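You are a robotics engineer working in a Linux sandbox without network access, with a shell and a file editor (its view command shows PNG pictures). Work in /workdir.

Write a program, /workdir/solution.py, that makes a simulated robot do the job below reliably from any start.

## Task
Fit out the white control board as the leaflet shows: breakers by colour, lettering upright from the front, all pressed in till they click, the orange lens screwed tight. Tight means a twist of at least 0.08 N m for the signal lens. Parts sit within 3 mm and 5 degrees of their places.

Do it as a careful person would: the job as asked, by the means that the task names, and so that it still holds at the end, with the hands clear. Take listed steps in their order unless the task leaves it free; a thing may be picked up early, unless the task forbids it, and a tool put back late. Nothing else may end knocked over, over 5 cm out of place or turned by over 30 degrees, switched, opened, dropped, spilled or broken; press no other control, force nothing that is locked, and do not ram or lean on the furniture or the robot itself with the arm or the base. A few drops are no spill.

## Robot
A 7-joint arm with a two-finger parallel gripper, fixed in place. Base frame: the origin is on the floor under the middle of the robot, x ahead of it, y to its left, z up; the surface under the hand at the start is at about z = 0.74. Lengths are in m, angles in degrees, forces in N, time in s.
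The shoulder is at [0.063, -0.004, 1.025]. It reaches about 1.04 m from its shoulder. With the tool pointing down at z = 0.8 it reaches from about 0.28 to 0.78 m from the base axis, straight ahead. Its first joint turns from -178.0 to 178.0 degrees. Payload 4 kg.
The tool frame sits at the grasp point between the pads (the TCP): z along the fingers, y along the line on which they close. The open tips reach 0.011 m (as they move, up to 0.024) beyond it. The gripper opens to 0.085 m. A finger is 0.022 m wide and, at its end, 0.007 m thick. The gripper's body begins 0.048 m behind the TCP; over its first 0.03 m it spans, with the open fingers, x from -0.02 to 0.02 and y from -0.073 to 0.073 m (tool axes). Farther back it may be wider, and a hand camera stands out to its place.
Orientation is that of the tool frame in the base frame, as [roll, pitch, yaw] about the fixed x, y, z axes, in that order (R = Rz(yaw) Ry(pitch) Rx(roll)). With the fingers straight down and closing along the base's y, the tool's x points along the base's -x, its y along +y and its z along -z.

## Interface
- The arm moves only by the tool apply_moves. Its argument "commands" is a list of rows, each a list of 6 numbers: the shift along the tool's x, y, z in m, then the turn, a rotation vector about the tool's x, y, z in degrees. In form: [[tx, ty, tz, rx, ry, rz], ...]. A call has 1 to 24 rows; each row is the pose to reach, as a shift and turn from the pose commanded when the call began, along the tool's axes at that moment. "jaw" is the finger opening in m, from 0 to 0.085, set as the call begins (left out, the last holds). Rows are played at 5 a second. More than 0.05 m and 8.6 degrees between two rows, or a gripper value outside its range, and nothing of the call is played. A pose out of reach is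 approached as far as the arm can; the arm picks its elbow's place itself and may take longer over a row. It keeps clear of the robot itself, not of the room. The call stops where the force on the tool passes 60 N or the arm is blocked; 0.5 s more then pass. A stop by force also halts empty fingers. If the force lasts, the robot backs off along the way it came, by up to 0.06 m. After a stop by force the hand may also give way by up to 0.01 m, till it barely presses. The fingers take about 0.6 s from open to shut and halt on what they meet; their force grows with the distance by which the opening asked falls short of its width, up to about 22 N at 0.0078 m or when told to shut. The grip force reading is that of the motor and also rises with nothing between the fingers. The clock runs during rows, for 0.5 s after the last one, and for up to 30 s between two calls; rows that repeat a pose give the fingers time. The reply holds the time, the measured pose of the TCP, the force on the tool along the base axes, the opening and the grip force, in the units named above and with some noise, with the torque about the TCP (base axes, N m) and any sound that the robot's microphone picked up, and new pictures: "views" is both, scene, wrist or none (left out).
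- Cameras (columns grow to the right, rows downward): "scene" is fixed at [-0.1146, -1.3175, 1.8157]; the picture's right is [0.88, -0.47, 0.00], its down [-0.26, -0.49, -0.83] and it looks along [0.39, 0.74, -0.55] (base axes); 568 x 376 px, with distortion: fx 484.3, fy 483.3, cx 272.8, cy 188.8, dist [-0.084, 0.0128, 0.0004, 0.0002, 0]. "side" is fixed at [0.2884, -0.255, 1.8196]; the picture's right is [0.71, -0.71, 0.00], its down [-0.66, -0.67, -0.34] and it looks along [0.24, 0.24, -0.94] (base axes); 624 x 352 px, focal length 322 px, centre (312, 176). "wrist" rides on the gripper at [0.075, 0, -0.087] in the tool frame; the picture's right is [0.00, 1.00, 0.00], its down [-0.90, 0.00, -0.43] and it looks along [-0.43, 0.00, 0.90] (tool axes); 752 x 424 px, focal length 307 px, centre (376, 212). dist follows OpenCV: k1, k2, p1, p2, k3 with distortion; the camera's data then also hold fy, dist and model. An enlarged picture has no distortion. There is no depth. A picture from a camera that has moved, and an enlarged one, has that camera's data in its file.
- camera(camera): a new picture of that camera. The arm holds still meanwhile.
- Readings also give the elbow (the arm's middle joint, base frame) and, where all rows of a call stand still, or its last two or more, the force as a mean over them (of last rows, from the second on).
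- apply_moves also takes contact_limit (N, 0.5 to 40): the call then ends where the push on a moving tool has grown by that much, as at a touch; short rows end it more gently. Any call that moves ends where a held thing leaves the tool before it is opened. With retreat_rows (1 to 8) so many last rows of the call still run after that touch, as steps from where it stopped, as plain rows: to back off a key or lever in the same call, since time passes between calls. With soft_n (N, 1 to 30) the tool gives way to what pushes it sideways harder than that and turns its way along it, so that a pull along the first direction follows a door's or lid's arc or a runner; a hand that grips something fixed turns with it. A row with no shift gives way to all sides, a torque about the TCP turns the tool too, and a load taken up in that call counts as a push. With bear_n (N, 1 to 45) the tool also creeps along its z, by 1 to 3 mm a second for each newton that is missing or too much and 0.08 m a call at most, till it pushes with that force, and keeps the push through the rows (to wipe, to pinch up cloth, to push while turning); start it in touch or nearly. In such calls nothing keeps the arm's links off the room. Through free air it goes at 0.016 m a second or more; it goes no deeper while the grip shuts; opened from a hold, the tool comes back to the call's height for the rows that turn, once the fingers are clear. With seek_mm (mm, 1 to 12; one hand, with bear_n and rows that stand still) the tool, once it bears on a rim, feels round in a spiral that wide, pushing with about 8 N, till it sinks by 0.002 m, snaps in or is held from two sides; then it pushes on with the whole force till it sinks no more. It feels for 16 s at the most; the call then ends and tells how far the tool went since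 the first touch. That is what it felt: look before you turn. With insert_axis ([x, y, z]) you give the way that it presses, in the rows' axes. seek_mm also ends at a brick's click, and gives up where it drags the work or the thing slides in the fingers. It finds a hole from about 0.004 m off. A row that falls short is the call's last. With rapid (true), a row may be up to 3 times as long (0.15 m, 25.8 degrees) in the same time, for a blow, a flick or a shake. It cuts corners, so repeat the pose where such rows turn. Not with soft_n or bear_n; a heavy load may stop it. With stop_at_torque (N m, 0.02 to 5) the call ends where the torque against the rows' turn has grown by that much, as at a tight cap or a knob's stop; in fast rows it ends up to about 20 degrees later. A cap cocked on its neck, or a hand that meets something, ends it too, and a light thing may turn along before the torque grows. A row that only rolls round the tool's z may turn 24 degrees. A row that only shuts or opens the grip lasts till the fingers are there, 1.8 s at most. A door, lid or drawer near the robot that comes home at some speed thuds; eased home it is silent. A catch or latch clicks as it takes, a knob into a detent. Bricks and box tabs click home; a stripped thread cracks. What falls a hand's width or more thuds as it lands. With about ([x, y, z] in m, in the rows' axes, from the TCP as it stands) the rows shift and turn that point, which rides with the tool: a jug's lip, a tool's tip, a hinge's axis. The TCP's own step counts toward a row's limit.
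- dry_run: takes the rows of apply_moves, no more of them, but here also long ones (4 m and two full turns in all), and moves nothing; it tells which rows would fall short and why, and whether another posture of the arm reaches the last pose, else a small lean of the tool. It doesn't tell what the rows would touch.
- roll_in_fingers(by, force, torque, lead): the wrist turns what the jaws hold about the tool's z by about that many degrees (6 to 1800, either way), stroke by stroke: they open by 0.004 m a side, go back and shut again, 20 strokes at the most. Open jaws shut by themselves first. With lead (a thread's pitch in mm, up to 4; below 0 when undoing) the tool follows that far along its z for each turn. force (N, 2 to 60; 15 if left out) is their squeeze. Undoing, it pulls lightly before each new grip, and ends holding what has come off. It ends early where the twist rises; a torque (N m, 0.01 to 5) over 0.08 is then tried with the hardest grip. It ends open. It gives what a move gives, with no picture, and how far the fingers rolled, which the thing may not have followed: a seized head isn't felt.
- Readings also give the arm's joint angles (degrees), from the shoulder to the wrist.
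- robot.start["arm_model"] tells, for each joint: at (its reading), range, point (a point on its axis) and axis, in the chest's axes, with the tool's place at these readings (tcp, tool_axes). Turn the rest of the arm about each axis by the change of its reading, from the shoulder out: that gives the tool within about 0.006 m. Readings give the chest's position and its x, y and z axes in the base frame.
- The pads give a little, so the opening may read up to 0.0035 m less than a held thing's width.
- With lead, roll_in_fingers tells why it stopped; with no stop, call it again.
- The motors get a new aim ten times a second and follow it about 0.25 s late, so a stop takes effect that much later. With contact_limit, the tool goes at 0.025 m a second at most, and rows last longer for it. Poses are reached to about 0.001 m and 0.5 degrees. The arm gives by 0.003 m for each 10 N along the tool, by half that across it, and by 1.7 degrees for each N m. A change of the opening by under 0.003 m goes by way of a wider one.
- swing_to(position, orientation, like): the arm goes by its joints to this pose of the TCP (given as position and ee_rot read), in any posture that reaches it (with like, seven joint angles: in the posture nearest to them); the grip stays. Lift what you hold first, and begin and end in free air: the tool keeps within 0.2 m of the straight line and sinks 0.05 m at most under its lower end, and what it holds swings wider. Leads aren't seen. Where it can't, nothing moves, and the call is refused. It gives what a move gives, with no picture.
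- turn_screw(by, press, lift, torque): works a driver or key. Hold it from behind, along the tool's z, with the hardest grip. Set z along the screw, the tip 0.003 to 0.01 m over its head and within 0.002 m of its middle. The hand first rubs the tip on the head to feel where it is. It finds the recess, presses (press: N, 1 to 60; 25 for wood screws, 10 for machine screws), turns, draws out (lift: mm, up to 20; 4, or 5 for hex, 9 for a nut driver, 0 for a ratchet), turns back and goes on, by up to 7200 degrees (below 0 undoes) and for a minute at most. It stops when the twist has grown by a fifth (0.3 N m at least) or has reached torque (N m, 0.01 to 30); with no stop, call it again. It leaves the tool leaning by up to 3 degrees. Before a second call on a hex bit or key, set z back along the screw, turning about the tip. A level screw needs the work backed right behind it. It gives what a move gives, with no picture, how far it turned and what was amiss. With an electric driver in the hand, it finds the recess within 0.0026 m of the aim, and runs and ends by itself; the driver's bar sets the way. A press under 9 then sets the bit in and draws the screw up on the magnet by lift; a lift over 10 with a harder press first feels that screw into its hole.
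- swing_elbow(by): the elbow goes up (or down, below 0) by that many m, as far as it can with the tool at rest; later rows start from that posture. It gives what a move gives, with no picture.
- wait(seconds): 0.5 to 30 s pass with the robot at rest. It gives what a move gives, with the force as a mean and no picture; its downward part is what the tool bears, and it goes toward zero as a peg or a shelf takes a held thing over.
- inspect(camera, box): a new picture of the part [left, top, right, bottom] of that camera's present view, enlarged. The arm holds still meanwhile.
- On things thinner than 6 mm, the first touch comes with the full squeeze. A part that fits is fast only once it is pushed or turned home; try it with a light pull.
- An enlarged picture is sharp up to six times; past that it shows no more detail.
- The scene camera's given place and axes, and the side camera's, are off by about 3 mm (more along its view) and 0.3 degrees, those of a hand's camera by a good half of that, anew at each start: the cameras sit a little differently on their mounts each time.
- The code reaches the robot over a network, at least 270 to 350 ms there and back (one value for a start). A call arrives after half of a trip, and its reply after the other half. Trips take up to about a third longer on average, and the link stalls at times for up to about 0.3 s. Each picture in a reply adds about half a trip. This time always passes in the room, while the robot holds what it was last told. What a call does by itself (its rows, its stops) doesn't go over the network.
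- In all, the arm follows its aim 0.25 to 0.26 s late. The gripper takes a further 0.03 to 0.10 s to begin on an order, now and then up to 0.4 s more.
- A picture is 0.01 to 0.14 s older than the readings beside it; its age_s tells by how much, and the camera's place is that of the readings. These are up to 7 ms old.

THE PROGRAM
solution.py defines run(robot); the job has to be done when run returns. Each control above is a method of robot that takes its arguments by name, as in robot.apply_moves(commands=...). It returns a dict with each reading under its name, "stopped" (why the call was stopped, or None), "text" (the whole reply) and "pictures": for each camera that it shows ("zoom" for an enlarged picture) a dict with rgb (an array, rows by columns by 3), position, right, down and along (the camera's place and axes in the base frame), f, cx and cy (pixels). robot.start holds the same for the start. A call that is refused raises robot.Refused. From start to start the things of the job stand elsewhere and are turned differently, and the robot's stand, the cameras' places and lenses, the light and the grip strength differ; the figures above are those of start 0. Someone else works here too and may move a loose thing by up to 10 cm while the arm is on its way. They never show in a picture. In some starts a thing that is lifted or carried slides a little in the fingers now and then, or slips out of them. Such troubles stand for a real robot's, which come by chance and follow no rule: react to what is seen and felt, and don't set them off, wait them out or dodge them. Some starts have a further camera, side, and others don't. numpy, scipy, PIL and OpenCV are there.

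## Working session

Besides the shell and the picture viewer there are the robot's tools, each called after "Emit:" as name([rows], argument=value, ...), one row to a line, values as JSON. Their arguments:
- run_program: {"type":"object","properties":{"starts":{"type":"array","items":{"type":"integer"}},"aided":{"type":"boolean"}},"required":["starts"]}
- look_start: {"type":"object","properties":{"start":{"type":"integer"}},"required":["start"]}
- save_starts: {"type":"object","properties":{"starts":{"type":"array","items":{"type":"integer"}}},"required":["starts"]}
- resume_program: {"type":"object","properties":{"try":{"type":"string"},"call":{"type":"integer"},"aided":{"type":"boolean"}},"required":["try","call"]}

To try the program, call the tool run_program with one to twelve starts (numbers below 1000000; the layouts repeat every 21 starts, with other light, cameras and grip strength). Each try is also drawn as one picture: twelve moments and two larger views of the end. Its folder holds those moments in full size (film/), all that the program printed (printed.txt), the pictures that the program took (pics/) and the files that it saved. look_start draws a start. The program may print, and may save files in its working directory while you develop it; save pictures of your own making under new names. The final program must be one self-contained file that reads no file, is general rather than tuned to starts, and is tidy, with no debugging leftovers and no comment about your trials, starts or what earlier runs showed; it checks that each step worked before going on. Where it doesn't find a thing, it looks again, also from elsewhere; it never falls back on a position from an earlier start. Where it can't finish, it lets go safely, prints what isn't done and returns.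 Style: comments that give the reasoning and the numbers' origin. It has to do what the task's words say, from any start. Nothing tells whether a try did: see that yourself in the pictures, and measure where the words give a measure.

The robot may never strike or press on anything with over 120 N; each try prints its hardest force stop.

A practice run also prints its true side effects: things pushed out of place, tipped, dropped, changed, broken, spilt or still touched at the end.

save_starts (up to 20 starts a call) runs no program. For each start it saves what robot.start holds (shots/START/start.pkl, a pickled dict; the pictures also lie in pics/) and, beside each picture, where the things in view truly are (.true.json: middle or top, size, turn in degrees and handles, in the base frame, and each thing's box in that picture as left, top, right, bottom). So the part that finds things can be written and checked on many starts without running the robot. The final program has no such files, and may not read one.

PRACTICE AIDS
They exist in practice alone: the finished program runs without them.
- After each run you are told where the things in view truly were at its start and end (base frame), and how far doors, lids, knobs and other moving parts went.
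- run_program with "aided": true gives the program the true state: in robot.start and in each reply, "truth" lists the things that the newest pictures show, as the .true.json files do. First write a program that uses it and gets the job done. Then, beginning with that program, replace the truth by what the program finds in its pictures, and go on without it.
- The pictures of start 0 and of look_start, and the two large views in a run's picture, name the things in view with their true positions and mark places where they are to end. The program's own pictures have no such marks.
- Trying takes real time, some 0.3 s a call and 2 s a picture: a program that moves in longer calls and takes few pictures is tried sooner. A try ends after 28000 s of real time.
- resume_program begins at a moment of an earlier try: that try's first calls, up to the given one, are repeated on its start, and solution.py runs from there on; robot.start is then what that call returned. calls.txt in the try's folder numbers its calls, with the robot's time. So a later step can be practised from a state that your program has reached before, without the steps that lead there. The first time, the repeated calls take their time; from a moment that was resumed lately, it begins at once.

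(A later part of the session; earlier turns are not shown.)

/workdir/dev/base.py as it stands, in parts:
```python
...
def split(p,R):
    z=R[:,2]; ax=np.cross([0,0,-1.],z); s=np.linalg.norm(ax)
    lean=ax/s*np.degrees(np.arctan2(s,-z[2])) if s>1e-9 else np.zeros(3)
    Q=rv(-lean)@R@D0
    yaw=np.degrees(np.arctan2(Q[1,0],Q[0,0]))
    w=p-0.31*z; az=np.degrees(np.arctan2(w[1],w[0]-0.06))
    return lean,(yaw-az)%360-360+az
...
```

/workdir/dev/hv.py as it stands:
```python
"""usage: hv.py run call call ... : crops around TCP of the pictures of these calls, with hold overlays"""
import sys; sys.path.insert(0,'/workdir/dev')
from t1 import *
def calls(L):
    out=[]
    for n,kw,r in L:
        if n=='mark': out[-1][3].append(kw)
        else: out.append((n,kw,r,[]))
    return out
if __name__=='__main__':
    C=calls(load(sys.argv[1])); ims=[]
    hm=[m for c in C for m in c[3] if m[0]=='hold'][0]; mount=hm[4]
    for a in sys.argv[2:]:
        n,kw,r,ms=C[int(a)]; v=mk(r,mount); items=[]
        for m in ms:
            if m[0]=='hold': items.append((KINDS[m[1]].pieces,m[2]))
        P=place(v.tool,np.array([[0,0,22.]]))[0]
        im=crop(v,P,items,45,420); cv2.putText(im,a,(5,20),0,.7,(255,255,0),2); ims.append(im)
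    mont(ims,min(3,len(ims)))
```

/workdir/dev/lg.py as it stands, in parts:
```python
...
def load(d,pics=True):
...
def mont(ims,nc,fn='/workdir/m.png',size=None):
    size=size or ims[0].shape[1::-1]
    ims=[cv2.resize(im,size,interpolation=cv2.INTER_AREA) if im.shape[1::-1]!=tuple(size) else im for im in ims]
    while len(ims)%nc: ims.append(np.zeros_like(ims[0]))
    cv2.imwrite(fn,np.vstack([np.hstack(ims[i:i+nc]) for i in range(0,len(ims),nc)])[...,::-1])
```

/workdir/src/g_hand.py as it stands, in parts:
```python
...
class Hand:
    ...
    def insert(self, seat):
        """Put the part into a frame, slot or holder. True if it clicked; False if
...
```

```bash
cd /workdir && cat > dev/tr.sh <<'E'
#!/bin/bash
# tr.sh start from to : dev log lines for call range
d=$(ls -d /workdir/runs/*_start$1 | tail -1)
awk -v a=$2 -v b=$3 '{n=substr($1,2)+0; if(n>=a&&n<=b) print}' $d/dev.txt | sed 's/stopped in row/row/; s/the force on the tool/F/; s/  */ /g; s/\[ /[/g; s/ \]/]/g' | cut -c1-${4:-190}
E
chmod +x dev/tr.sh; grep -n "trouble\|short" runs/014_start{43,44,47,48,49,50}/dev.txt | cut -c10-120; echo; dev/tr.sh 43 84 118; echo; dev/tr.sh 47 245 280
```

```text
start43/dev.txt:57:[125 333]   trouble: the fingers are 22 mm apart, not 34
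start44/dev.txt:31:[39 121]   trouble: stopped in row 11: the held thing left the tool; the commanded pose is n
start44/dev.txt:64:[120 306]   it stopped 5.0 mm short; lifting it to measure again
start44/dev.txt:77:[151 370]   it stopped 6.0 mm short; lifting it to measure again
start47/dev.txt:114:[272 623]   it stopped 4.8 mm short; lifting it to measure again
start48/dev.txt:37:[59 159]   it stopped 5.5 mm short; lifting it to measure again
start48/dev.txt:69:[141 342]   it stopped 5.5 mm short; lifting it to measure again
start48/dev.txt:95:[200 471]   trouble: the fingers are 34 mm apart, not 26
start48/dev.txt:96:[201 476]   trouble: the fingers are 34 mm apart, not 26
start48/dev.txt:112:[242 574]   trouble: stopped in row 7: the held thing left the tool; the commanded pose is 
start48/dev.txt:116:[251 600]   trouble: the fingers are 18 mm apart, not 30
start49/dev.txt:28:[33 117]   it stopped 4.6 mm short; lifting it to measure again
start49/dev.txt:35:[46 144]   trouble: the fingers are 32 mm apart, not 44
start49/dev.txt:52:[81 227]   trouble: the signal lens is not where it was
start49/dev.txt:56:[90 258]   trouble: the signal lens is not where it was
start49/dev.txt:61:[99 289]   trouble: the signal lens is not where it was
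start49/dev.txt:66:[108 319]   trouble: the signal lens is not where it was
start49/dev.txt:70:[117 348]   trouble: the signal lens is not where it was
start49/dev.txt:119:[242 639]   trouble: the orange breaker is not where it was
start49/dev.txt:156:[309 806]   it stopped 5.1 mm short; lifting it to measure again
start50/dev.txt:34:[51 145]   trouble: the fingers are 20 mm apart, not 32

[86 235] turned 472.0 height 4.7 twist -0.04 [1.5 1.2 2.] None
[90 247] turned 560.0 height 4.9 twist -0.04 [0.8 1.3 2.3] None
[94 258] turned 648.0 height 5.0 twist -0.04 [0.1 1.1 1.5] None
[98 270] turned 720.0 height 5.7 twist -0.10 [0.8 0.9 1.2] row 10: the torque grew by the amount asked; the commanded pose is now the measured one
[99 271] twist 0.126 [0.02, -0.01, 0.13] [0.5 0.3 -0.] ['snap']
[100 273] twist 0.520 [0.04, 0.04, 0.52] [-0.1 0.1 0.3] ['snap']
[104 286] refit speed controller True [1.1 0. 0.7 -1.2 4. 1.2] 1 [1.69, 0.57, 0.76, 0.0] at [221.2 305.2 -8.3] tilt 4
[104 286] speed controller for the frame at (32, 122)
[108 294] picked cost 9.5 w 70/84 lean 41 open 70.5 miss [-0.6 -0.2 -0.5 0. -0.1 0.2] F [-0.4 -0.3 0.2] j [23. 74. -2. 41. 38. 33. 128.]
[109 298] hold kept 0.19 [0.5 0.1 0.1 0.2 -0.3 -0.2] slid 0.50 [1.4 0.1 1.1 -0.5 -5.6 0.8] used exp open 70.0 TRUE [1.8 -0.1 -0.4] tilt 4/0
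[114 305] at [0.2 -0.1 2.8] tilt 0.2 F [0.1 -0.2 0.3] M [-0.03, 0.05, 0.06] [] row 6: F lean 45
[115 308] at [1.3 0.2 1.] tilt 0.7 F [2.5 0.3 0.1] M [-0.11, 0.13, -0.01] ['snap'] row 8: F lean 45

[246 569] refit yellow breaker True [0.3 -0.4 -0. 0. -0. -0.1] 1 [3.98, 0.84, 0.91, 0.25] at [10.5 -340.4 -3.] tilt 90
[246 569] yellow breaker for the holder at (-68, -355), on the way
[250 577] picked cost 10.5 w 30/44 lean 60 open 30.0 miss [-0.2 -0.3 0.3 -0.1 0. -0.3] F [-0.1 0.2 -0.5] j [-4. 87. 46. 34. 12. 80. -108.]
[252 586] hold kept 0.43 [-0.1 -0. -0.1 -0.1 0.2 0.1] slid 0.42 [-0.7 -0.1 0.6 -0.2 2.8 0.2] used exp open 30.0 TRUE [0. -0.1 -0.3] tilt 1/0
[258 594] at [-0.4 -0.4 0.4] tilt 0.2 F [-0.7 0.1 0.8] M [0.0, -0.01, -0.03] [] row 7: F lean 30
[262 604] refit yellow breaker True [-0.5 1.7 -2.4 -0.2 -5.8 179.6] 1 [3.49, 1.0, 0.9, 0.0] at [-68.3 -353.3 12.6] tilt 4
[262 604] yellow breaker for the slot at (-30, 13)
[266 612] picked cost 2.3 w 30/44 lean 4 open 29.6 miss [0.4 0.3 0.2 -0. 0. 0.1] F [0.5 -0.1 0.2] j [-40. 60. 15. 56. -17. 68. -36.]
[267 616] hold kept 0.04 [-0. -0.1 -0. -0. 0.1 -0.] slid 0.09 [-0.1 -0.2 0.1 0.2 2.9 -0.2] used exp open 29.6 TRUE [1.8 -0.3 -2.9] tilt 4/0
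[272 623] at [0.7 -0.2 4.8] tilt 0.2 F [-0.6 -0.6 0.8] M [0.05, 0.02, -0.03] [] row 7: F lean 0
[272 623] it stopped 4.8 mm short; lifting it to measure again
[273 625] hold kept 0.02 [-0. -0. -0. -0. 0.2 -0.] slid 0.16 [-3.6 0. 8.3 -0. -18. 0.] used exp open 29.6 TRUE [1.7 0.1 -3.2] tilt 4/0
[279 633] at [0.7 -0.4 4.9] tilt 0.4 F [-0.7 -0.3 0.6] M [-0.01, 0.02, 0.02] [] row 7: F lean 0
[280 640] at [0.1 2.4 -2.9] tilt 0.4 F [-0.3 -0.4 7.1] M [0.26, 0.1, 0.0] ['snap'] row 3: it sank and bears agai lean 0
```

```bash
cd /workdir && dev/tr.sh 43 119 140; echo; dev/tr.sh 44 30 58;  dev/tr.sh 44 108 128; dev/tr.sh 44 140 160; echo; dev/tr.sh 50 44 66
```

```text
[121 326] refit speed controller True [-0. -0.1 -0.2 -0.8 0.1 0.5] 3 [2.71, 0.85, 0.88, 0.0] at [-127.6 -147.1 -2.8] tilt 16
[121 326] speed controller for the frame at (32, -122)
[125 333] trouble: the fingers are 22 mm apart, not 34
[129 343] found speed controller [-198.1 -154.8 -8.9] tilt 0 2
[130 350] refit speed controller True [-0.1 -0.2 -0.4 -0.2 0. -180.] 3 [2.64, 0.84, 0.88, 0.25] at [-198.2 -154.9 -9.3] tilt 0
[130 350] speed controller for the frame at (32, -122)
[134 357] picked cost 2.0 w 34/48 lean 0 open 33.7 miss [-0.2 0. 0.1 -0.1 -0. 0.2] F [0.1 0.1 0.4] j [9. 54. 56. 104. -55. 55. -37.]
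[135 361] hold kept 0.59 [0.1 0.1 0.4 0.1 0.3 -0.] slid 0.60 [0. 0.1 0.8 0. 0.4 -0.] used exp open 33.7 TRUE [-0.4 -0.4 0.2] tilt 0/0
[139 368] at [-0.4 -0. 0.1] tilt 0.2 F [0.3 -0.3 -0.3] M [0.14, 0.08, 0.03] ['snap'] row 8: F lean 0

[30 100] at [0.4 0.2 0.6] tilt 0.3 F [-0.5 -0.6 -0.2] M [0.0, -0.01, -0.03] ['snap'] row 4: F lean 52
[34 110] refit regulator True [-0.3 0.5 0.1 -0. 0. 0.5] 1 [4.92, 0.92, 0.93, 0.25] at [89.8 -239.4 2.1] tilt 0
[34 110] regulator for the frame at (126, 32)
[38 118] picked cost 1.7 w 32/46 lean 0 open 32.1 miss [0.3 0.8 -1.2 0. -0.1 0.3] F [-0.2 0.1 0.1] j [-12. 67. 40. 48. -38. 74. -18.]
[39 121] trouble: row 11: the held thing left the tool; the commanded pose is now the measured one
[43 130] found regulator [100. -171.7 9.9] tilt 0 2
[44 133] refit regulator True [-0.4 0. 0.3 -0. 0. -0.3] 3 [3.79, 0.8, 0.92, 0.25] at [99.6 -171.7 10.2] tilt 0
[44 133] regulator for the frame at (126, 32)
[48 141] picked cost 2.5 w 44/58 lean 0 open 43.9 miss [1.3 0.5 -1.6 -0.2 -0.3 0.] F [-0.1 0.3 0.6] j [-10. 62. 23. 53. -22. 69. 54.]
[49 144] hold kept 0.75 [-0.1 -0.1 -0.2 0. 0.9 -0.1] slid 0.80 [0.1 -0.2 -0.5 0.1 2.3 -0.1] used exp open 43.9 TRUE [-0.1 0.2 -1.] tilt 0/0
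[55 152] at [-0.4 -0.1 -0.2] tilt 0.1 F [0.2 -0.5 0.9] M [0.02, 0.11, 0.01] ['snap'] row 7: F lean 0
[58 158] refit radio True [-0.2 -0.4 -0.1 0. 0. 0.1] 3 [4.25, 0.66, 0.88, 0.25] at [-45.4 -425.4 -9.1] tilt 0
[58 158] radio for the frame at (126, -52)
[109 287] refit speed controller True [-0.4 -0.2 -0.3 0.1 0.1 -180.] 3 [2.47, 0.86, 0.83, 0.25] at [-158.3 -171.1 -9.3] tilt 0
[109 287] speed controller for the frame at (32, -122)
[113 295] picked cost 2.0 w 34/48 lean 0 open 34.0 miss [0.1 -0.5 0.1 0.3 -0.1 0.] F [0.3 -0. 0.3] j [-18. 39. 18. 112. -21. 33. 96.]
[114 298] hold kept 0.67 [-0. 0. 0.2 -0.2 0.2 0.1] slid 0.66 [-0. 0. 0.2 -0.4 0.2 0.1] used exp open 34.0 TRUE [0.6 -0.2 -1.3] tilt 0/0
[120 306] at [0.6 -0. 5.] tilt 0.0 F [-1. 0.2 0.6] M [0.05, 0.04, 0.03] [] row 5: F lean 0
[120 306] it stopped 5.0 mm short; lifting it to measure again
[121 309] hold kept 0.64 [-0.1 -0.1 0.3 -0.2 0.1 -0.] slid 0.66 [-0.2 -0.1 0.5 -0.3 -0.1 -0.] used exp open 34.0 TRUE [0.3 0.1 -0.6] tilt 1/0
[124 314] at [0. -0.6 -0.3] tilt 0.3 F [3.4 -1.4 -3.8] M [0.02, 0.49, 0.0] ['snap'] row 9: F lean 0
[127 321] refit speed controller True [0.6 -0.5 1. -0.6 0.2 0.2] 3 [2.44, 0.73, 0.88, 0.0] at [-110.9 414.3 -2.] tilt 28
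[127 321] speed controller for the frame at (-34, 122)
[142 352] refit speed controller True [0.1 0.3 0.6 -0.5 0.8 0.2] 3 [2.79, 0.82, 0.85, 0.0] at [-121.9 -323.9 -1.9] tilt 27
[142 352] speed controller for the frame at (-34, -122)
[146 360] picked cost 2.3 w 34/48 lean 27 open 34.1 miss [-0.8 -0.2 0.3 0. 0.2 0.1] F [-0.4 -0.1 0.3] j [-48. 44. 12. 108. -71. 32. 28.]
[147 363] hold kept 0.44 [-0.8 -0. 0.3 0. 0.6 -0.1] slid 0.52 [-1.3 -0. 1. 0. 0.2 -0.2] used exp open 34.1 TRUE [-0.2 0.1 0.] tilt 0/0
[151 370] at [-0.3 1. 6.3] tilt 0.4 F [-1.2 0.6 0.2] M [0.03, 0.03, 0.04] [] row 5: F lean 0
[151 370] it stopped 6.0 mm short; lifting it to measure again
[152 372] hold kept 0.55 [-0.8 -0.1 0.3 0.1 0.6 -0.2] slid 0.59 [-1.2 -0.1 1. 0.3 0.3 -0.2] used exp open 34.1 TRUE [-0.8 -0.3 0.1] tilt 0/0
[158 380] at [0. -0.5 0.7] tilt 0.3 F [1. -0.6 -2.7] M [-0.06, -0.04, -0.08] ['snap'] row 7: F lean 0

[44 129] at [-0.1 0.3 -0.4] tilt 0.0 F [0.8 1.6 -0.6] M [0.09, -0.03, -0.07] ['snap'] row 9: F lean 0
[47 138] refit signal lens True [0.1 -0.1 -0.1 0. -0.1 -128.3] 3 [4.23, 0.88, 0.97, 0.6] at [156.3 -358.2 10.6] tilt 0
[47 138] signal lens for the socket at (126, -143)
[51 145] trouble: the fingers are 20 mm apart, not 32
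[55 153] found signal lens [103.7 -285.1 10.6] tilt 0 2
[56 157] refit signal lens True [-0.3 0. 0.1 0. -0. -3.3] 3 [4.19, 0.71, 0.97, 0.6] at [103.5 -285.1 10.8] tilt 0
[56 157] signal lens for the socket at (126, -143)
[60 165] picked cost 3.6 w 32/46 lean 15 open 29.9 miss [0.6 -1.4 -0.3 0.1 0.1 0.1] F [-0.2 0.2 0.1] j [-39. 70. -4. 35. 1. 60. 10.]
[61 170] hold kept 0.53 [0. 0.1 -0. -0. 0.1 -0.] slid 0.45 [-0.7 0.1 0.8 -0. 1. 0.1] used exp open 29.9 TRUE [0.3 0. -0.6] tilt 0/0
[65 176] at [0.5 -0.2 5.8] tilt 0.1 F [-0.6 -0.1 -0.6] M [0.01, -0.02, -0.03] ['snap'] row 8: F lean 15
[66 180] turned 144.0 height 2.7 twist 0.02 [0.8 -0.1 -3.5] None
```

```bash
cd /workdir && cat > dev/pv.py <<'E'
"""usage: pv.py start:call ... : whole pictures of these calls (or of the last picture before)"""
import sys; sys.path.insert(0,'/workdir/dev')
from hv import *
ims=[]; cache={}
for a in sys.argv[1:]:
    s,c=a.split(':'); c=int(c)
    if s not in cache: cache={s:calls(load(s,False))}
    C=cache[s]
    while not C[c][2].get('pictures'): c-=1
    im=cv2.imdecode(np.frombuffer(C[c][2]['pictures']['wrist']['rgb'],np.uint8),1)[:,76:676].copy()
    cv2.putText(im,'%s:%d'%(s,c),(5,20),0,.7,(255,255,0),2); ims.append(im)
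mont(ims,2 if len(ims)<5 else 3,size=(600,424) if len(ims)<7 else (500,353))
E
python dev/pv.py 43:121 43:125 43:128 50:47 50:51 50:54
```

```text
(no output)
```

View /workdir/m.png

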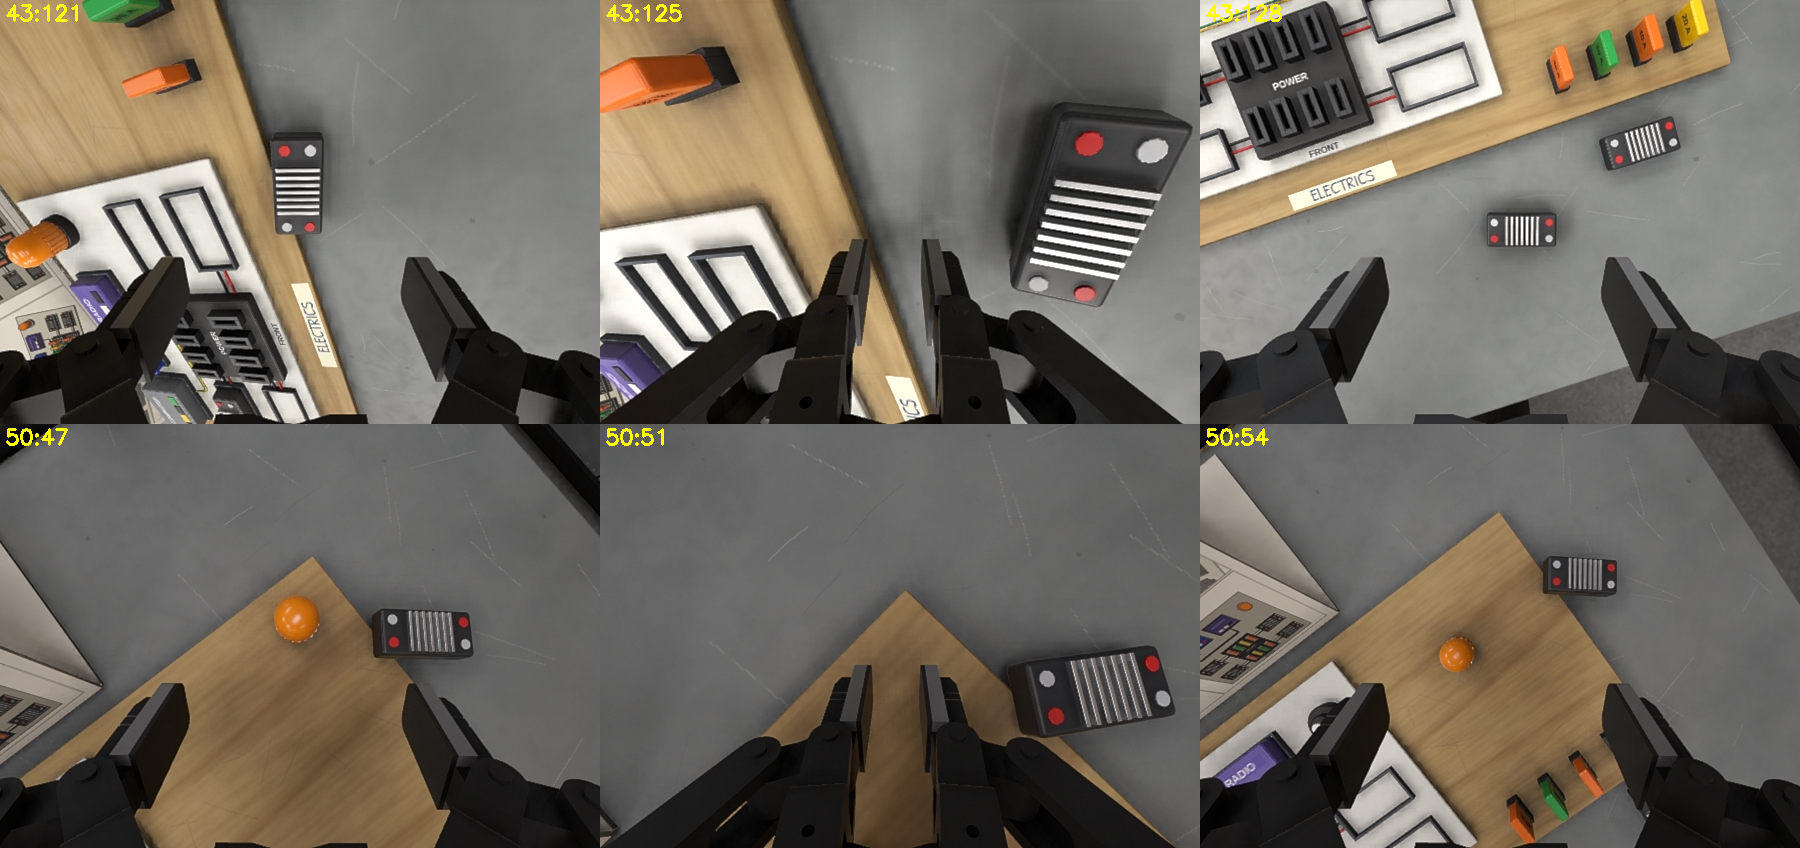

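```bash
cd /workdir && dev/tr.sh 48 47 70 170; dev/tr.sh 48 130 150 170; dev/tr.sh 48 186 275 170
```

```text
[47 135] refit radio True [0.3 -0.5 -0.7 -0.1 0.8 -0.1] 3 [4.39, 0.64, 0.96, 0.0] at [104.6 -436.6 -3.1] tilt 9
[47 135] radio for the frame at (126, -52)
[51 142] picked cost 5.9 w 44/58 lean 22 open 44.0 miss [1.1 0. -0.8 -0.6 -0.2 -0.2] F [-0.1 0.1 -0.1] j [-32. 74. 21. 31. -14. 57. -26.]
[53 151] hold kept 0.75 [0.8 -0.3 0.5 0.3 0.7 -0.] slid 0.73 [0.9 -0.3 0.4 0.4 1.1 0.1] used exp open 44.0 TRUE [1.2 0.4 -0.6] tilt 2/0
[59 159] at [1.3 -0.3 5.6] tilt 0.3 F [0.1 0.1 0.7] M [0.03, -0.01, 0.0] [] row 4: F lean 30
[59 159] it stopped 5.5 mm short; lifting it to measure again
[60 161] hold kept 0.71 [0.8 -0.3 0.3 0.1 0.3 -0.] slid 0.75 [0.9 -0.3 0.3 0.2 0.3 0.1] used exp open 44.0 TRUE [0.9 -0. -0.6] tilt 1/0
[66 169] at [0.1 -0.6 -0.3] tilt 0.4 F [-1.6 0.9 0.] M [0.07, -0.29, 0.02] ['snap'] row 7: F lean 30
[69 178] refit signal lens True [-0.2 0.6 0.3 0. -0.1 -138.3] 3 [4.08, 0.84, 0.97, 0.6] at [59.9 -354.6 10.9] tilt 0
[69 178] signal lens for the socket at (126, -143)
[130 323] refit speed controller True [-0.5 -0.2 0.2 -0. 0.1 179.9] 3 [2.37, 0.71, 0.89, 0.25] at [15.7 428.8 -8.7] tilt 0
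[130 323] speed controller for the frame at (-34, 122)
[134 330] picked cost 2.9 w 70/84 lean 0 open 69.7 miss [-0.1 0. -0.2 0.1 0.1 -0.4] F [-0.1 -0. 0.2] j [26. 61. -15. 60. 15. 60. 30.]
[135 335] hold kept 0.59 [-0.4 -0.2 0.6 -0.2 0.3 0.3] slid 0.66 [-0.8 -0.3 1.3 0. 0.5 0.4] used exp open 69.7 TRUE [-0.3 -0. -0.4] tilt 0/0
[141 342] at [1. 0.1 5.7] tilt 0.4 F [-0.8 -0.2 -1.] M [0.04, 0.02, 0.04] [] row 5: F lean 0
[141 342] it stopped 5.5 mm short; lifting it to measure again
[142 345] hold kept 0.32 [0.8 0.1 0.7 -0.3 -0.3 0.1] slid 0.68 [-0.8 -0.3 3.7 -0.1 0.6 0.1] used exp open 69.7 TRUE [-0.5 0.4 1.6] tilt 1/0
[148 353] at [-0. -0.2 3.1] tilt 0.2 F [-1.4 0.9 -1.4] M [-0.04, 0.0, 0.03] ['snap'] row 6: F lean 0
[189 446] picked cost 2.6 w 30/44 lean 7 open 30.5 miss [1.2 -0.3 -0.9 -0.3 -0.1 0.2] F [0.8 0.5 0.4] j [35. 44. 5. 91. 6. 46. 55.]
[190 450] hold kept 0.48 [0.2 -0.1 0.1 0.2 1.6 -0.1] slid 0.69 [-0.6 -0.2 1.1 0.3 3.1 -0.2] used exp open 30.1 TRUE [0.4 0.4 -0.7] tilt 1/0
[193 455] at [0.2 -0.1 -0.1] tilt 0.5 F [-0.6 -0.1 1.1] M [-0.01, -0.16, 0.01] ['snap'] row 9: F lean 7
[196 464] refit orange breaker True [0. -0.1 0.1 -0. -0. 0.] 3 [3.34, 0.66, 0.92, 0.25] at [-55.9 212.9 -2.9] tilt 90
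[196 464] orange breaker for the bench at (-170, 200), on the way
[200 471] trouble: the fingers are 34 mm apart, not 26
[201 476] trouble: the fingers are 34 mm apart, not 26
[205 483] found orange breaker [6.1 240.9 -3.] tilt 90 2
[206 492] refit orange breaker True [-0.1 -0.2 0.2 -0. -0. -0.] 3 [4.17, 0.73, 0.97, 0.25] at [6.1 240.8 -2.8] tilt 90
[206 492] orange breaker for the slot at (-30, -39)
[210 500] picked cost 12.0 w 30/44 lean 45 open 30.3 miss [0.1 0.5 0.6 0. -0.1 -0.1] F [-0.1 0. -0.] j [74. 75. 65. 90. -23. 45. -79.]
[211 506] hold kept 0.27 [0.4 -0.1 0.3 0.1 0.1 -0.1] slid 0.35 [-1.5 -0.3 5.9 0.1 0.2 -0.1] used exp open 30.3 TRUE [-0.2 -0.4 1.4] tilt 5/0
[217 514] at [-0.2 -1. 2.] tilt 0.2 F [-0.5 -0.2 -0.6] M [-0.05, 0.03, 0.03] ['snap'] row 8: F lean 45
[220 520] refit green breaker True [0.2 0.1 0.1 -0. 0.1 0.1] 3 [3.05, 0.7, 0.8, 0.45] at [-67.7 -274.8 15.3] tilt 0
[220 520] green breaker for the slot at (30, 13)
[224 529] picked cost 2.0 w 30/44 lean 0 open 30.3 miss [0.4 -0.2 1.1 0.1 0.2 -0.] F [-0. 0.1 0.] j [-16. 58. 46. 77. -43. 63. -22.]
[225 533] hold kept 0.02 [-0. 0. 0. 0. 0.1 0.] slid 0.10 [-2.3 -0.1 0.1 -0.1 -39.9 -0.] used exp open 30.3 TRUE [-0. 0.2 -1.7] tilt 1/0
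[231 541] at [0.1 0.1 -0.2] tilt 0.4 F [-2.2 -2.2 0.8] M [-0.06, -0.01, 0.03] ['snap'] row 8: F lean 0
[236 558] refit green breaker True [-0. 1. 3. -5.4 -62.4 165.6] 1 [3.69, 0.86, 0.97, 0.0] at [-59.4 300.6 4.5] tilt 61
[237 564] refit green breaker True [-0.2 -0.1 0.2 -0.6 -152.9 -85.7] 2 [2.79, 0.78, 0.97, 0.0] at [-59.6 300.4 4.7] tilt 61
[237 564] green breaker for the slot at (-30, -13)
[241 571] picked cost 5.1 w 30/44 lean 46 open 30.3 miss [-0.6 0.2 -0.5 -0.2 -0.1 0.1] F [-0.2 0.4 0.3] j [46. 68. 5. 60. 27. 88. 40.]
[242 574] trouble: row 7: the held thing left the tool; the commanded pose is now the measured one
[246 583] found green breaker [-35.8 297.9 -3.] tilt 90 2
[247 592] refit green breaker True [0.1 -0.3 0.3 -0. -0. -0.3] 3 [4.09, 0.68, 0.93, 0.25] at [-35.7 297.6 -2.7] tilt 90
[247 592] green breaker for the slot at (-30, -13)
[251 600] trouble: the fingers are 18 mm apart, not 30
[255 610] found green breaker [19.4 246.6 -3.] tilt 90 2
[257 622] refit green breaker True [0.1 -0.2 0.2 -0. 0. -0.1] 3 [4.18, 0.7, 0.93, 0.25] at [19.5 246.4 -2.9] tilt 90
[257 622] green breaker for the slot at (-30, -13)
[261 630] picked cost 11.4 w 30/44 lean 53 open 29.9 miss [-0.1 0. -0.1 0.1 -0. -0.1] F [-0.1 0.2 0.3] j [59. 72. 38. 69. 14. 66. -118.]
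[263 638] hold kept 0.41 [0.7 -0.1 0.4 -0.1 0.5 0.1] slid 0.53 [0.1 -0.1 0.8 -0.2 7. 0.2] used exp open 29.9 TRUE [0.9 0.7 -0.4] tilt 1/0
[269 646] at [-0. -1.3 1.1] tilt 0.2 F [1.1 -0.6 0.7] M [-0.01, 0.01, -0.03] ['snap'] row 8: F lean 38
[273 656] refit yellow breaker True [-0. 0.1 -0.1 -0. 0. -0.8] 3 [3.24, 0.69, 0.89, 0.25] at [-57.4 -372.5 13.1] tilt 0
[273 656] yellow breaker for the slot at (30, -13)
```

```bash
cd /workdir && python dev/pv.py 48:196 48:200 48:201 48:207 48:210 48:237 48:241 48:247 48:251
```

```text
(no output)
```

View /workdir/m.png

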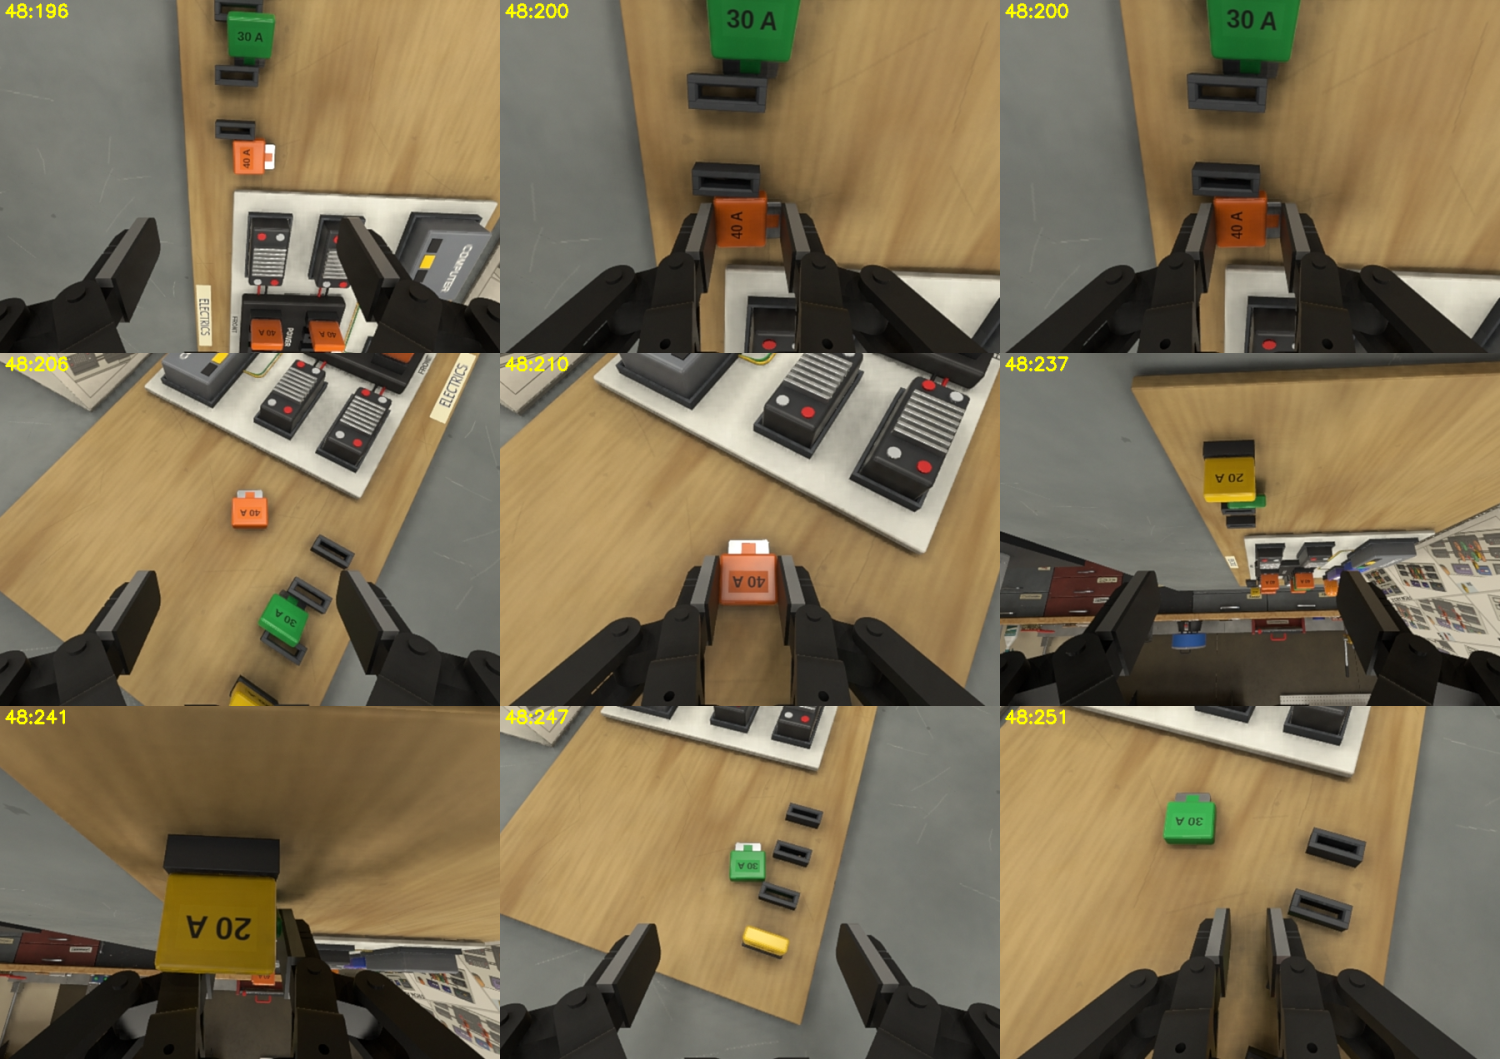

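```bash
cd /workdir && dev/tr.sh 49 8 135 150; dev/tr.sh 49 236 312 170
```

```text
[8 30] found computer [-59.3 417.9 0.5] tilt 12 2
[8 30] found radio [216.3 -296. -2.3] tilt 10 2
[8 30] found regulator [52.6 -418.1 -2.2] tilt 17 2
[8 30] found speed controller [-135.9 251.2 -9.1] tilt 0 3
[8 30] found speed controller [-143.7 401.3 -9.] tilt 0 2
[8 30] found speed controller [192.5 -429.7 -9.] tilt 0 2
[8 30] found speed controller [-116.7 -414.1 -3.4] tilt 23 2
[8 30] found orange breaker [-61.6 -199.4 -2.8] tilt 90 3
[8 30] found orange breaker [-68.1 235.4 15.1] tilt 0 3
[8 30] found orange breaker [-67.9 315.5 15.2] tilt 0 2
[8 30] found orange breaker [-54.6 -291.4 8.6] tilt 48 3
[8 30] found green breaker [-67.9 275.5 15.1] tilt 0 2
[8 30] found green breaker [-68.1 -273.9 14.8] tilt 6 3
[8 30] found yellow breaker [-67.8 355.6 15.2] tilt 0 2
[8 30] found yellow breaker [-67.8 -355.4 15.3] tilt 0 3
[10 60] refit computer True [-0.3 0. -0.3 0.1 0.3 0.1] 3 [2.27, 0.48, 0.86, 0.0] at [-59.6 417.9 0.2] tilt 12
[10 60] computer for the frame at (126, 122)
[14 68] picked cost 1.6 w 56/70 lean 12 open 56.1 miss [0.1 -0. -0.1 0.2 0.2 0.2] F [-0.3 0.3 0.2] j [30. 58. -23. 70. 32. 66. 29.]
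[16 76] hold kept 0.59 [0.4 -0. -0.4 0.7 0.1 -0.2] slid 0.65 [0.5 -0.1 -0.5 1. 0.1 -0.2] used exp open 56.1 TRUE [0.6 -0.2 -0.5] tilt 2/0
[21 84] at [-0.5 0.1 -0.7] tilt 1.0 F [2. 0.6 0.5] M [0.15, 0.66, -0.03] ['snap'] row 8: F lean 1
[24 93] refit orange breaker True [-0.1 -0.2 -0.9 -0.6 -2.9 -1.3] 3 [2.68, 0.73, 0.83, 0.0] at [-54.7 -291.5 7.8] tilt 49
[24 93] refit regulator True [-0.3 0. -0.2 -0.5 -0.1 -0.5] 3 [2.97, 0.75, 0.86, 0.0] at [52.3 -418. -2.4] tilt 16
[24 93] found signal lens [59.6 -355.4 10.6] tilt 0 1
[24 93] regulator for the frame at (126, 32)
[28 103] picked cost 8.4 w 32/46 lean 29 open 32.0 miss [-0.5 1.1 -0.1 0.3 -0.3 0.1] F [0. 0.1 0.2] j [-31. 75. -5. 30. 36. 70. 100.]
[30 112] hold kept 0.50 [-0.3 -0. 0.1 -0.2 0.7 0.1] slid 0.67 [-1.1 -0.1 1.5 -0.2 0.4 -0.2] used exp open 32.0 TRUE [0.4 0.3 0.3] tilt 1/0
[33 117] at [-0.3 -0.1 4.6] tilt 0.2 F [-1.1 0.4 0.4] M [-0.02, 0.0, -0.02] [] row 7: F lean 45
[33 117] it stopped 4.6 mm short; lifting it to measure again
[34 119] hold kept 0.40 [-0.2 0. 0.1 -0. 0.8 0.1] slid 0.73 [-1.9 -0.1 2.8 0.1 -0.1 0.1] used exp open 32.0 TRUE [-0.3 0.1 0.] tilt 0/0
[39 127] at [-0.4 -0.2 0.1] tilt 0.2 F [0.5 0.1 0.5] M [0.0, 0.04, 0.01] ['snap'] row 8: F lean 45
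[42 135] refit signal lens False [0. 0. 0. 0. 0. 0.] 1 [1.1, 0.38, 0.79, 0.6] at [59.6 -355.4 10.6] tilt 0
[42 135] refit radio True [-0.3 -0.2 0.4 0. 0.6 -0.1] 3 [4.15, 0.72, 0.94, 0.0] at [216. -296.2 -2.] tilt 10
[42 135] found signal lens [65. -353. 11.4] tilt 68 1
[42 135] radio for the frame at (126, -52)
[46 144] trouble: the fingers are 32 mm apart, not 44
[50 152] refit signal lens True [-5.4 -2.2 -0.6 -83.1 -45.6 -140.8] 2 [1.87, 0.74, 0.83, 0.6] at [59.6 -355.2 10.8] tilt 0
[50 152] found radio [217. -297.9 -2.6] tilt 10 2
[51 159] refit speed controller True [-0.1 0.2 -0.1 -0.1 0.1 -179.8] 3 [1.74, 0.69, 0.83, 0.25] at [192.4 -429.5 -9.1] tilt 0
[51 159] refit radio True [0.1 0. -0. -0.8 -1.9 -0.5] 3 [3.43, 0.63, 0.89, 0.0] at [217. -297.9 -2.6] tilt 8
[51 159] radio for the bench at (130, -240), on the way
[55 167] picked cost 8.8 w 70/84 lean 53 open 69.9 miss [0.7 -0.5 0. -0. -0.2 -0.] F [-0.1 0.2 0.1] j [-52. 87. -42. 29. -12. 53. 80.]
[56 170] hold kept 0.58 [0.2 0. 0.7 0.4 -0.8 0.] slid 0.58 [0. 0.1 1. 0.6 -1.5 0.2] used exp open 69.9 TRUE [-0. -0.2 0.2] tilt 3/0
[59 175] at [1.3 0.6 1.6] tilt 0.2 F [0.1 -0.1 0.3] M [-0.02, -0.08, 0.03] ['snap'] row 5: F lean 60
[63 185] refit signal lens False [0. 0. 0. 0. 0. 0.] 2 [0.96, 0.34, 0.73, 0.6] at [59.6 -355.2 10.8] tilt 0
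[63 185] refit radio True [1.8 0.5 0.6 0.6 -0.4 0.2] 1 [4.89, 0.82, 0.95, 0.0] at [131.8 -239.5 2.6] tilt 1
[63 185] radio for the frame at (126, -52)
[67 193] picked cost 2.3 w 44/58 lean 7 open 43.8 miss [0.1 0.3 0.2 0.1 -0.1 -0.2] F [0.2 0.2 0.1] j [-15. 71. 37. 38. -34. 71. -22.]
[69 200] hold kept 0.63 [0.3 0. 0.5 -0.3 0.2 0.2] slid 0.65 [0.2 0. 0.7 -0.5 0.1 0.2] used exp open 43.8 TRUE [0. -0.4 0.] tilt 1/0
[75 209] at [-0.3 0.2 0.5] tilt 0.5 F [0.4 0. 0.] M [0.0, 0.08, 0.02] ['snap'] row 8: F lean 7
[80 223] found signal lens [57.5 -342.6 16.1] tilt 35 1
[81 227] refit signal lens False [0. 0. 0. 0. 0. 0.] 1 [2.35, 0.18, 0.95, 0.0] at [57.5 -342.6 16.1] tilt 35
[81 227] trouble: the signal lens is not where it was
[85 237] refit speed controller True [-0.1 -0.2 -0.2 0.2 -0.1 0.2] 3 [1.81, 0.69, 0.88, 0.0] at [-116.8 -414.3 -3.7] tilt 23
[89 253] found signal lens [58.3 -351.5 16.9] tilt 34 1
[90 258] refit signal lens False [0. 0. 0. 0. 0. 0.] 1 [2.22, 0.39, 0.86, 0.0] at [58.3 -351.5 16.9] tilt 34
[90 258] trouble: the signal lens is not where it was
[94 267] refit speed controller True [-0.5 -0.1 -0.9 -1. 1.2 -0.2] 3 [1.92, 0.77, 0.88, 0.0] at [-117.3 -414.4 -4.6] tilt 22
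[95 272] refit yellow breaker True [0. 0.5 -0.1 0. 0. 0.1] 3 [2.49, 0.71, 0.86, 0.45] at [-67.7 -354.9 15.2] tilt 0
[98 283] found signal lens [58.3 -352.5 14.9] tilt 30 1
[99 289] refit signal lens False [0. 0. 0. 0. 0. 0.] 1 [1.64, 0.64, 0.84, 0.6] at [58.3 -352.5 14.9] tilt 30
[99 289] trouble: the signal lens is not where it was
[103 297] refit speed controller True [0.1 0.1 0.3 -1.2 -0.5 0.2] 3 [1.83, 0.83, 0.89, 0.0] at [-117.2 -414.3 -4.3] tilt 21
[103 297] refit yellow breaker True [0. -0. 0. -0.1 0. 0.] 3 [2.64, 0.76, 0.86, 0.45] at [-67.7 -354.9 15.2] tilt 0
[107 313] found signal lens [58. -352.8 15.1] tilt 31 1
[108 319] refit signal lens False [0. 0. 0. 0. 0. 0.] 1 [1.73, 0.68, 0.82, 0.6] at [58. -352.8 15.1] tilt 31
[108 319] trouble: the signal lens is not where it was
[112 327] refit speed controller True [0. 0. 0. 0. 0.1 0.] 3 [1.82, 0.82, 0.89, 0.0] at [-117.2 -414.3 -4.2] tilt 21
[116 342] found signal lens [58.1 -352.5 14.7] tilt 32 1
[117 348] refit signal lens False [0. 0. 0. 0. 0. 0.] 1 [1.01, 0.11, 0.81, 0.0] at [58.1 -352.5 14.7] tilt 32
[117 348] trouble: the signal lens is not where it was
[121 356] refit speed controller True [0. 0. 0.2 0.3 0.6 -0.1] 3 [1.77, 0.79, 0.9, 0.0] at [-117.1 -414.2 -4.] tilt 21
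[125 372] found signal lens [57.6 -352.6 16.3] tilt 30 1
[126 377] refit signal lens True [3.2 2.7 0.4 -14.4 12.5 -20.] 1 [1.84, 0.6, 0.83, 0.0] at [60.8 -350. 16.7] tilt 41
[127 382] refit speed controller True [0.2 0. 0.4 0.9 -0.9 0.1] 3 [1.44, 0.69, 0.96, 0.0] at [-116.9 -414.2 -3.7] tilt 22
[127 382] refit orange breaker True [-0.2 0.3 -0.4 -2. -0.2 3.] 3 [2.07, 0.61, 0.87, 0.0] at [-54.9 -291.3 7.3] tilt 51
[127 382] refit signal lens True [-1.1 -5.3 -6. 30.8 -32.3 -76.9] 2 [2.97, 0.36, 0.97, 0.6] at [59.7 -355.3 10.7] tilt 0
[127 382] signal lens for the socket at (126, -143)
[131 391] picked cost 5.5 w 32/46 lean 30 open 30.0 miss [-0.9 -0.2 -1.1 0.1 -0.3 -0.4] F [0. 0.3 0.6] j [-12. 70. 40. 50. -9. 57. 111.]
[132 396] hold kept 0.52 [0. -0.1 -0.2 0.1 0. -0.1] slid 0.56 [0.6 -0.2 -1.5 -0. -2.1 0.] used exp open 30.0 TRUE [0.1 0.1 -1.3] tilt 1/0
[236 627] hold kept 0.29 [-0. -0.1 -0.1 -0.1 -0. 0.1] slid 0.43 [1.3 0. -2.1 0. -2.3 -0.] used exp open 10.0 TRUE [-1.3 -0.2 -0.9] tilt 0/0
[239 633] at [0.4 0.2 -0.3] tilt 0.2 F [0.9 0.7 1.3] M [-0.01, 0.01, -0.02] ['snap'] row 10: F lean 0
[242 639] refit green breaker True [-1.6 -12.2 2.5 0.9 -56.4 -164.2] 2 [2.54, 0.69, 0.69, 0.25] at [-68.7 -276.5 12.9] tilt 0
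[242 639] refit orange breaker False [0. 0. 0. 0. 0. 0.] 3 [1.72, 0.71, 0.97, 0.0] at [-54.9 -291.3 7.3] tilt 51
[242 639] trouble: the orange breaker is not where it was
[245 648] refit green breaker True [0.5 3.8 2.8 -5.3 -1.3 1.1] 3 [1.79, 0.52, 0.83, 0.25] at [-68.2 -272.6 15.7] tilt 5
[245 648] refit yellow breaker True [-0. 0.2 -0.2 0.2 0. -0.1] 3 [1.62, 0.58, 0.74, 0.45] at [-67.7 -354.7 14.9] tilt 0
[246 652] refit yellow breaker True [-2.1 -2.5 -1.9 -0. -0. -0.2] 1 [1.28, 0.48, 0.55, 0.25] at [-69.9 -357.2 13.] tilt 0
[247 658] refit green breaker True [0.5 0.1 -2.1 -1.8 -1.7 -1.3] 1 [0.93, 0.41, 0.58, 0.0] at [-67.7 -272.6 13.6] tilt 8
[247 658] found orange breaker [-54.5 -290.6 2.3] tilt 67 3
[249 664] refit green breaker True [-0.6 1.3 1.4 4.4 1.2 0.3] 2 [1.75, 0.62, 0.65, 0.0] at [-68.3 -271.3 15.] tilt 3
[249 664] refit yellow breaker True [1.4 4. -0.1 0. 0. 0.2] 2 [1.87, 0.44, 0.72, 0.25] at [-68.5 -353.1 12.9] tilt 0
[249 664] refit orange breaker True [-1. 3.4 -1.1 -141.1 -1.7 -6.3] 1 [3.54, 0.78, 0.89, 0.0] at [-55.4 -287.2 1.2] tilt 74
[250 670] refit orange breaker True [0. -1.5 1.2 7.3 0.1 -1.3] 2 [3.54, 0.79, 0.87, 0.0] at [-55.4 -288.7 2.4] tilt 67
[250 670] orange breaker for the bench at (-170, -300), on the way
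[254 678] picked cost 5.9 w 30/44 lean 31 open 30.5 miss [0.5 -0.4 -1.1 -0.1 0.2 0.] F [-0.3 0. 0.1] j [-52. 75. -3. 31. -18. 96. -40.]
[256 684] hold kept 0.46 [-0.6 -0. -0.4 -0.1 0.6 0.3] slid 0.61 [-3.3 0.2 -0.7 -0.4 -49.5 1.2] used exp open 30.5 TRUE [0.1 -0.4 -4.3] tilt 73/90
[259 689] at [-0.6 1.2 -1.2] tilt 0.4 F [0.4 0. 0.4] M [-0.01, 0.01, -0.01] ['snap'] row 6: F lean 7
[262 696] refit green breaker True [0.2 -3.3 0.2 2.6 1.7 0.8] 3 [1.61, 0.4, 0.52, 0.45] at [-68.1 -274.6 15.3] tilt 0
[262 696] refit yellow breaker True [0.4 -1.8 2.3 -0.2 -0.1 -0.4] 3 [1.83, 0.57, 0.79, 0.45] at [-68. -354.9 15.2] tilt 0
[262 696] refit orange breaker True [1.2 1.7 0. -0. -0. -0.1] 1 [3.31, 0.79, 0.9, 0.25] at [-168.8 -298.3 -14.] tilt 90
[262 696] orange breaker for the slot at (-30, 39)
[266 704] picked cost 11.0 w 30/44 lean 60 open 29.7 miss [0.9 0.4 -0.2 -0.2 -0.2 0.1] F [0.2 0.1 0.1] j [-105. 80. -51. 83. -6. 51. 114.]
[267 710] hold kept 0.25 [0.2 0.1 0.1 -0.1 0. 0.1] slid 0.56 [-0.1 0.1 0.5 0.1 11.9 -0.] used exp open 29.7 TRUE [0.5 -0.5 0.2] tilt 1/0
[270 716] at [-0.4 -0.1 0.] tilt 0.6 F [-0.4 1. 0.6] M [-0.01, -0.05, -0.02] ['snap'] row 10: F lean 30
[274 729] refit orange breaker True [-0.1 -0.4 -0.1 0. -0. -0.1] 3 [3.72, 0.68, 0.96, 0.25] at [-61.7 -199.8 -2.9] tilt 90
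[274 729] orange breaker for the slot at (-30, -39)
[278 736] picked cost 12.6 w 30/44 lean 38 open 30.2 miss [0.5 0.6 0.1 0. 0.3 -0.] F [-0. 0.1 0.8] j [14. 54. 40. 108. 20. 16. -94.]
[279 742] hold kept 0.15 [0. 0. -0.1 -0. 0.1 0.] slid 0.47 [4.5 0. -1.5 0.2 -0.9 -0.2] used exp open 30.2 TRUE [1.2 0.1 0.4] tilt 0/0
[285 750] at [-0.4 0.7 1.2] tilt 0.2 F [0.5 -0.7 1.] M [0.01, -0.01, -0.01] ['snap'] row 9: F lean 52
[289 761] refit green breaker True [-0.2 -0.3 -0.2 0.1 0. -0.1] 1 [3.19, 0.72, 0.91, 0.45] at [-68.2 275.2 14.9] tilt 0
[289 761] green breaker for the slot at (30, 13)
[293 769] picked cost 2.0 w 30/44 lean 0 open 29.8 miss [-0.3 0.5 0.2 0.1 0.2 -0.1] F [0.2 0.1 0.1] j [3. 47. -31. 96. 31. 46. 42.]
[294 773] hold kept 0.44 [0.3 -0. 0.3 -0.1 -0.3 -0.1] slid 0.52 [-3.6 0.5 5.3 0.1 3.6 0.] used exp open 29.8 TRUE [-0.3 -0. -0.4] tilt 0/0
[297 778] at [-0.4 0.2 -0.3] tilt 0.2 F [-0.3 -1.2 0.1] M [0.03, -0.31, 0.05] ['snap'] row 10: F lean 0
[301 788] refit yellow breaker True [0. -0.1 0. 0.1 0. 0.1] 3 [2.46, 0.67, 0.86, 0.45] at [-68. -355. 15.3] tilt 0
[301 788] refit green breaker True [-0.7 1.5 -2.3 6. 0.3 -0.5] 1 [3.12, 1.0, 0.88, 0.0] at [-68.8 -273.1 13.] tilt 6
[301 788] green breaker for the slot at (-30, -13)
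[305 797] picked cost 2.3 w 30/44 lean 2 open 30.3 miss [0.4 0.2 0.5 -0.2 -0. 0.3] F [0.2 -0.2 0.3] j [-25. 52. 25. 77. -22. 54. -36.]
[306 800] hold kept 0.00 [0. -0. 0. -0. 0. 0.] slid 0.45 [3.8 0. 0.4 0.4 -15.1 -0.7] used exp open 29.9 TRUE [1.9 0.4 -3.1] tilt 6/0
[309 806] at [-0.2 -0.8 5.1] tilt 0.1 F [0.4 -0.3 0.3] M [0.01, 0.02, -0.04] [] row 8: F lean 8
[309 806] it stopped 5.1 mm short; lifting it to measure again
[310 808] hold kept 0.00 [0.1 -0. 0. -0. 0.1 0.] slid 0.52 [1.7 0. 3.5 0.3 -13.6 -0.6] used exp open 29.9 TRUE [1.7 0. -3.3] tilt 6/0
```

```bash
cd /workdir && python dev/pv.py 49:28 49:42 49:46 49:80 49:81 49:89 49:90 49:242 49:256
```

```text
(no output)
```

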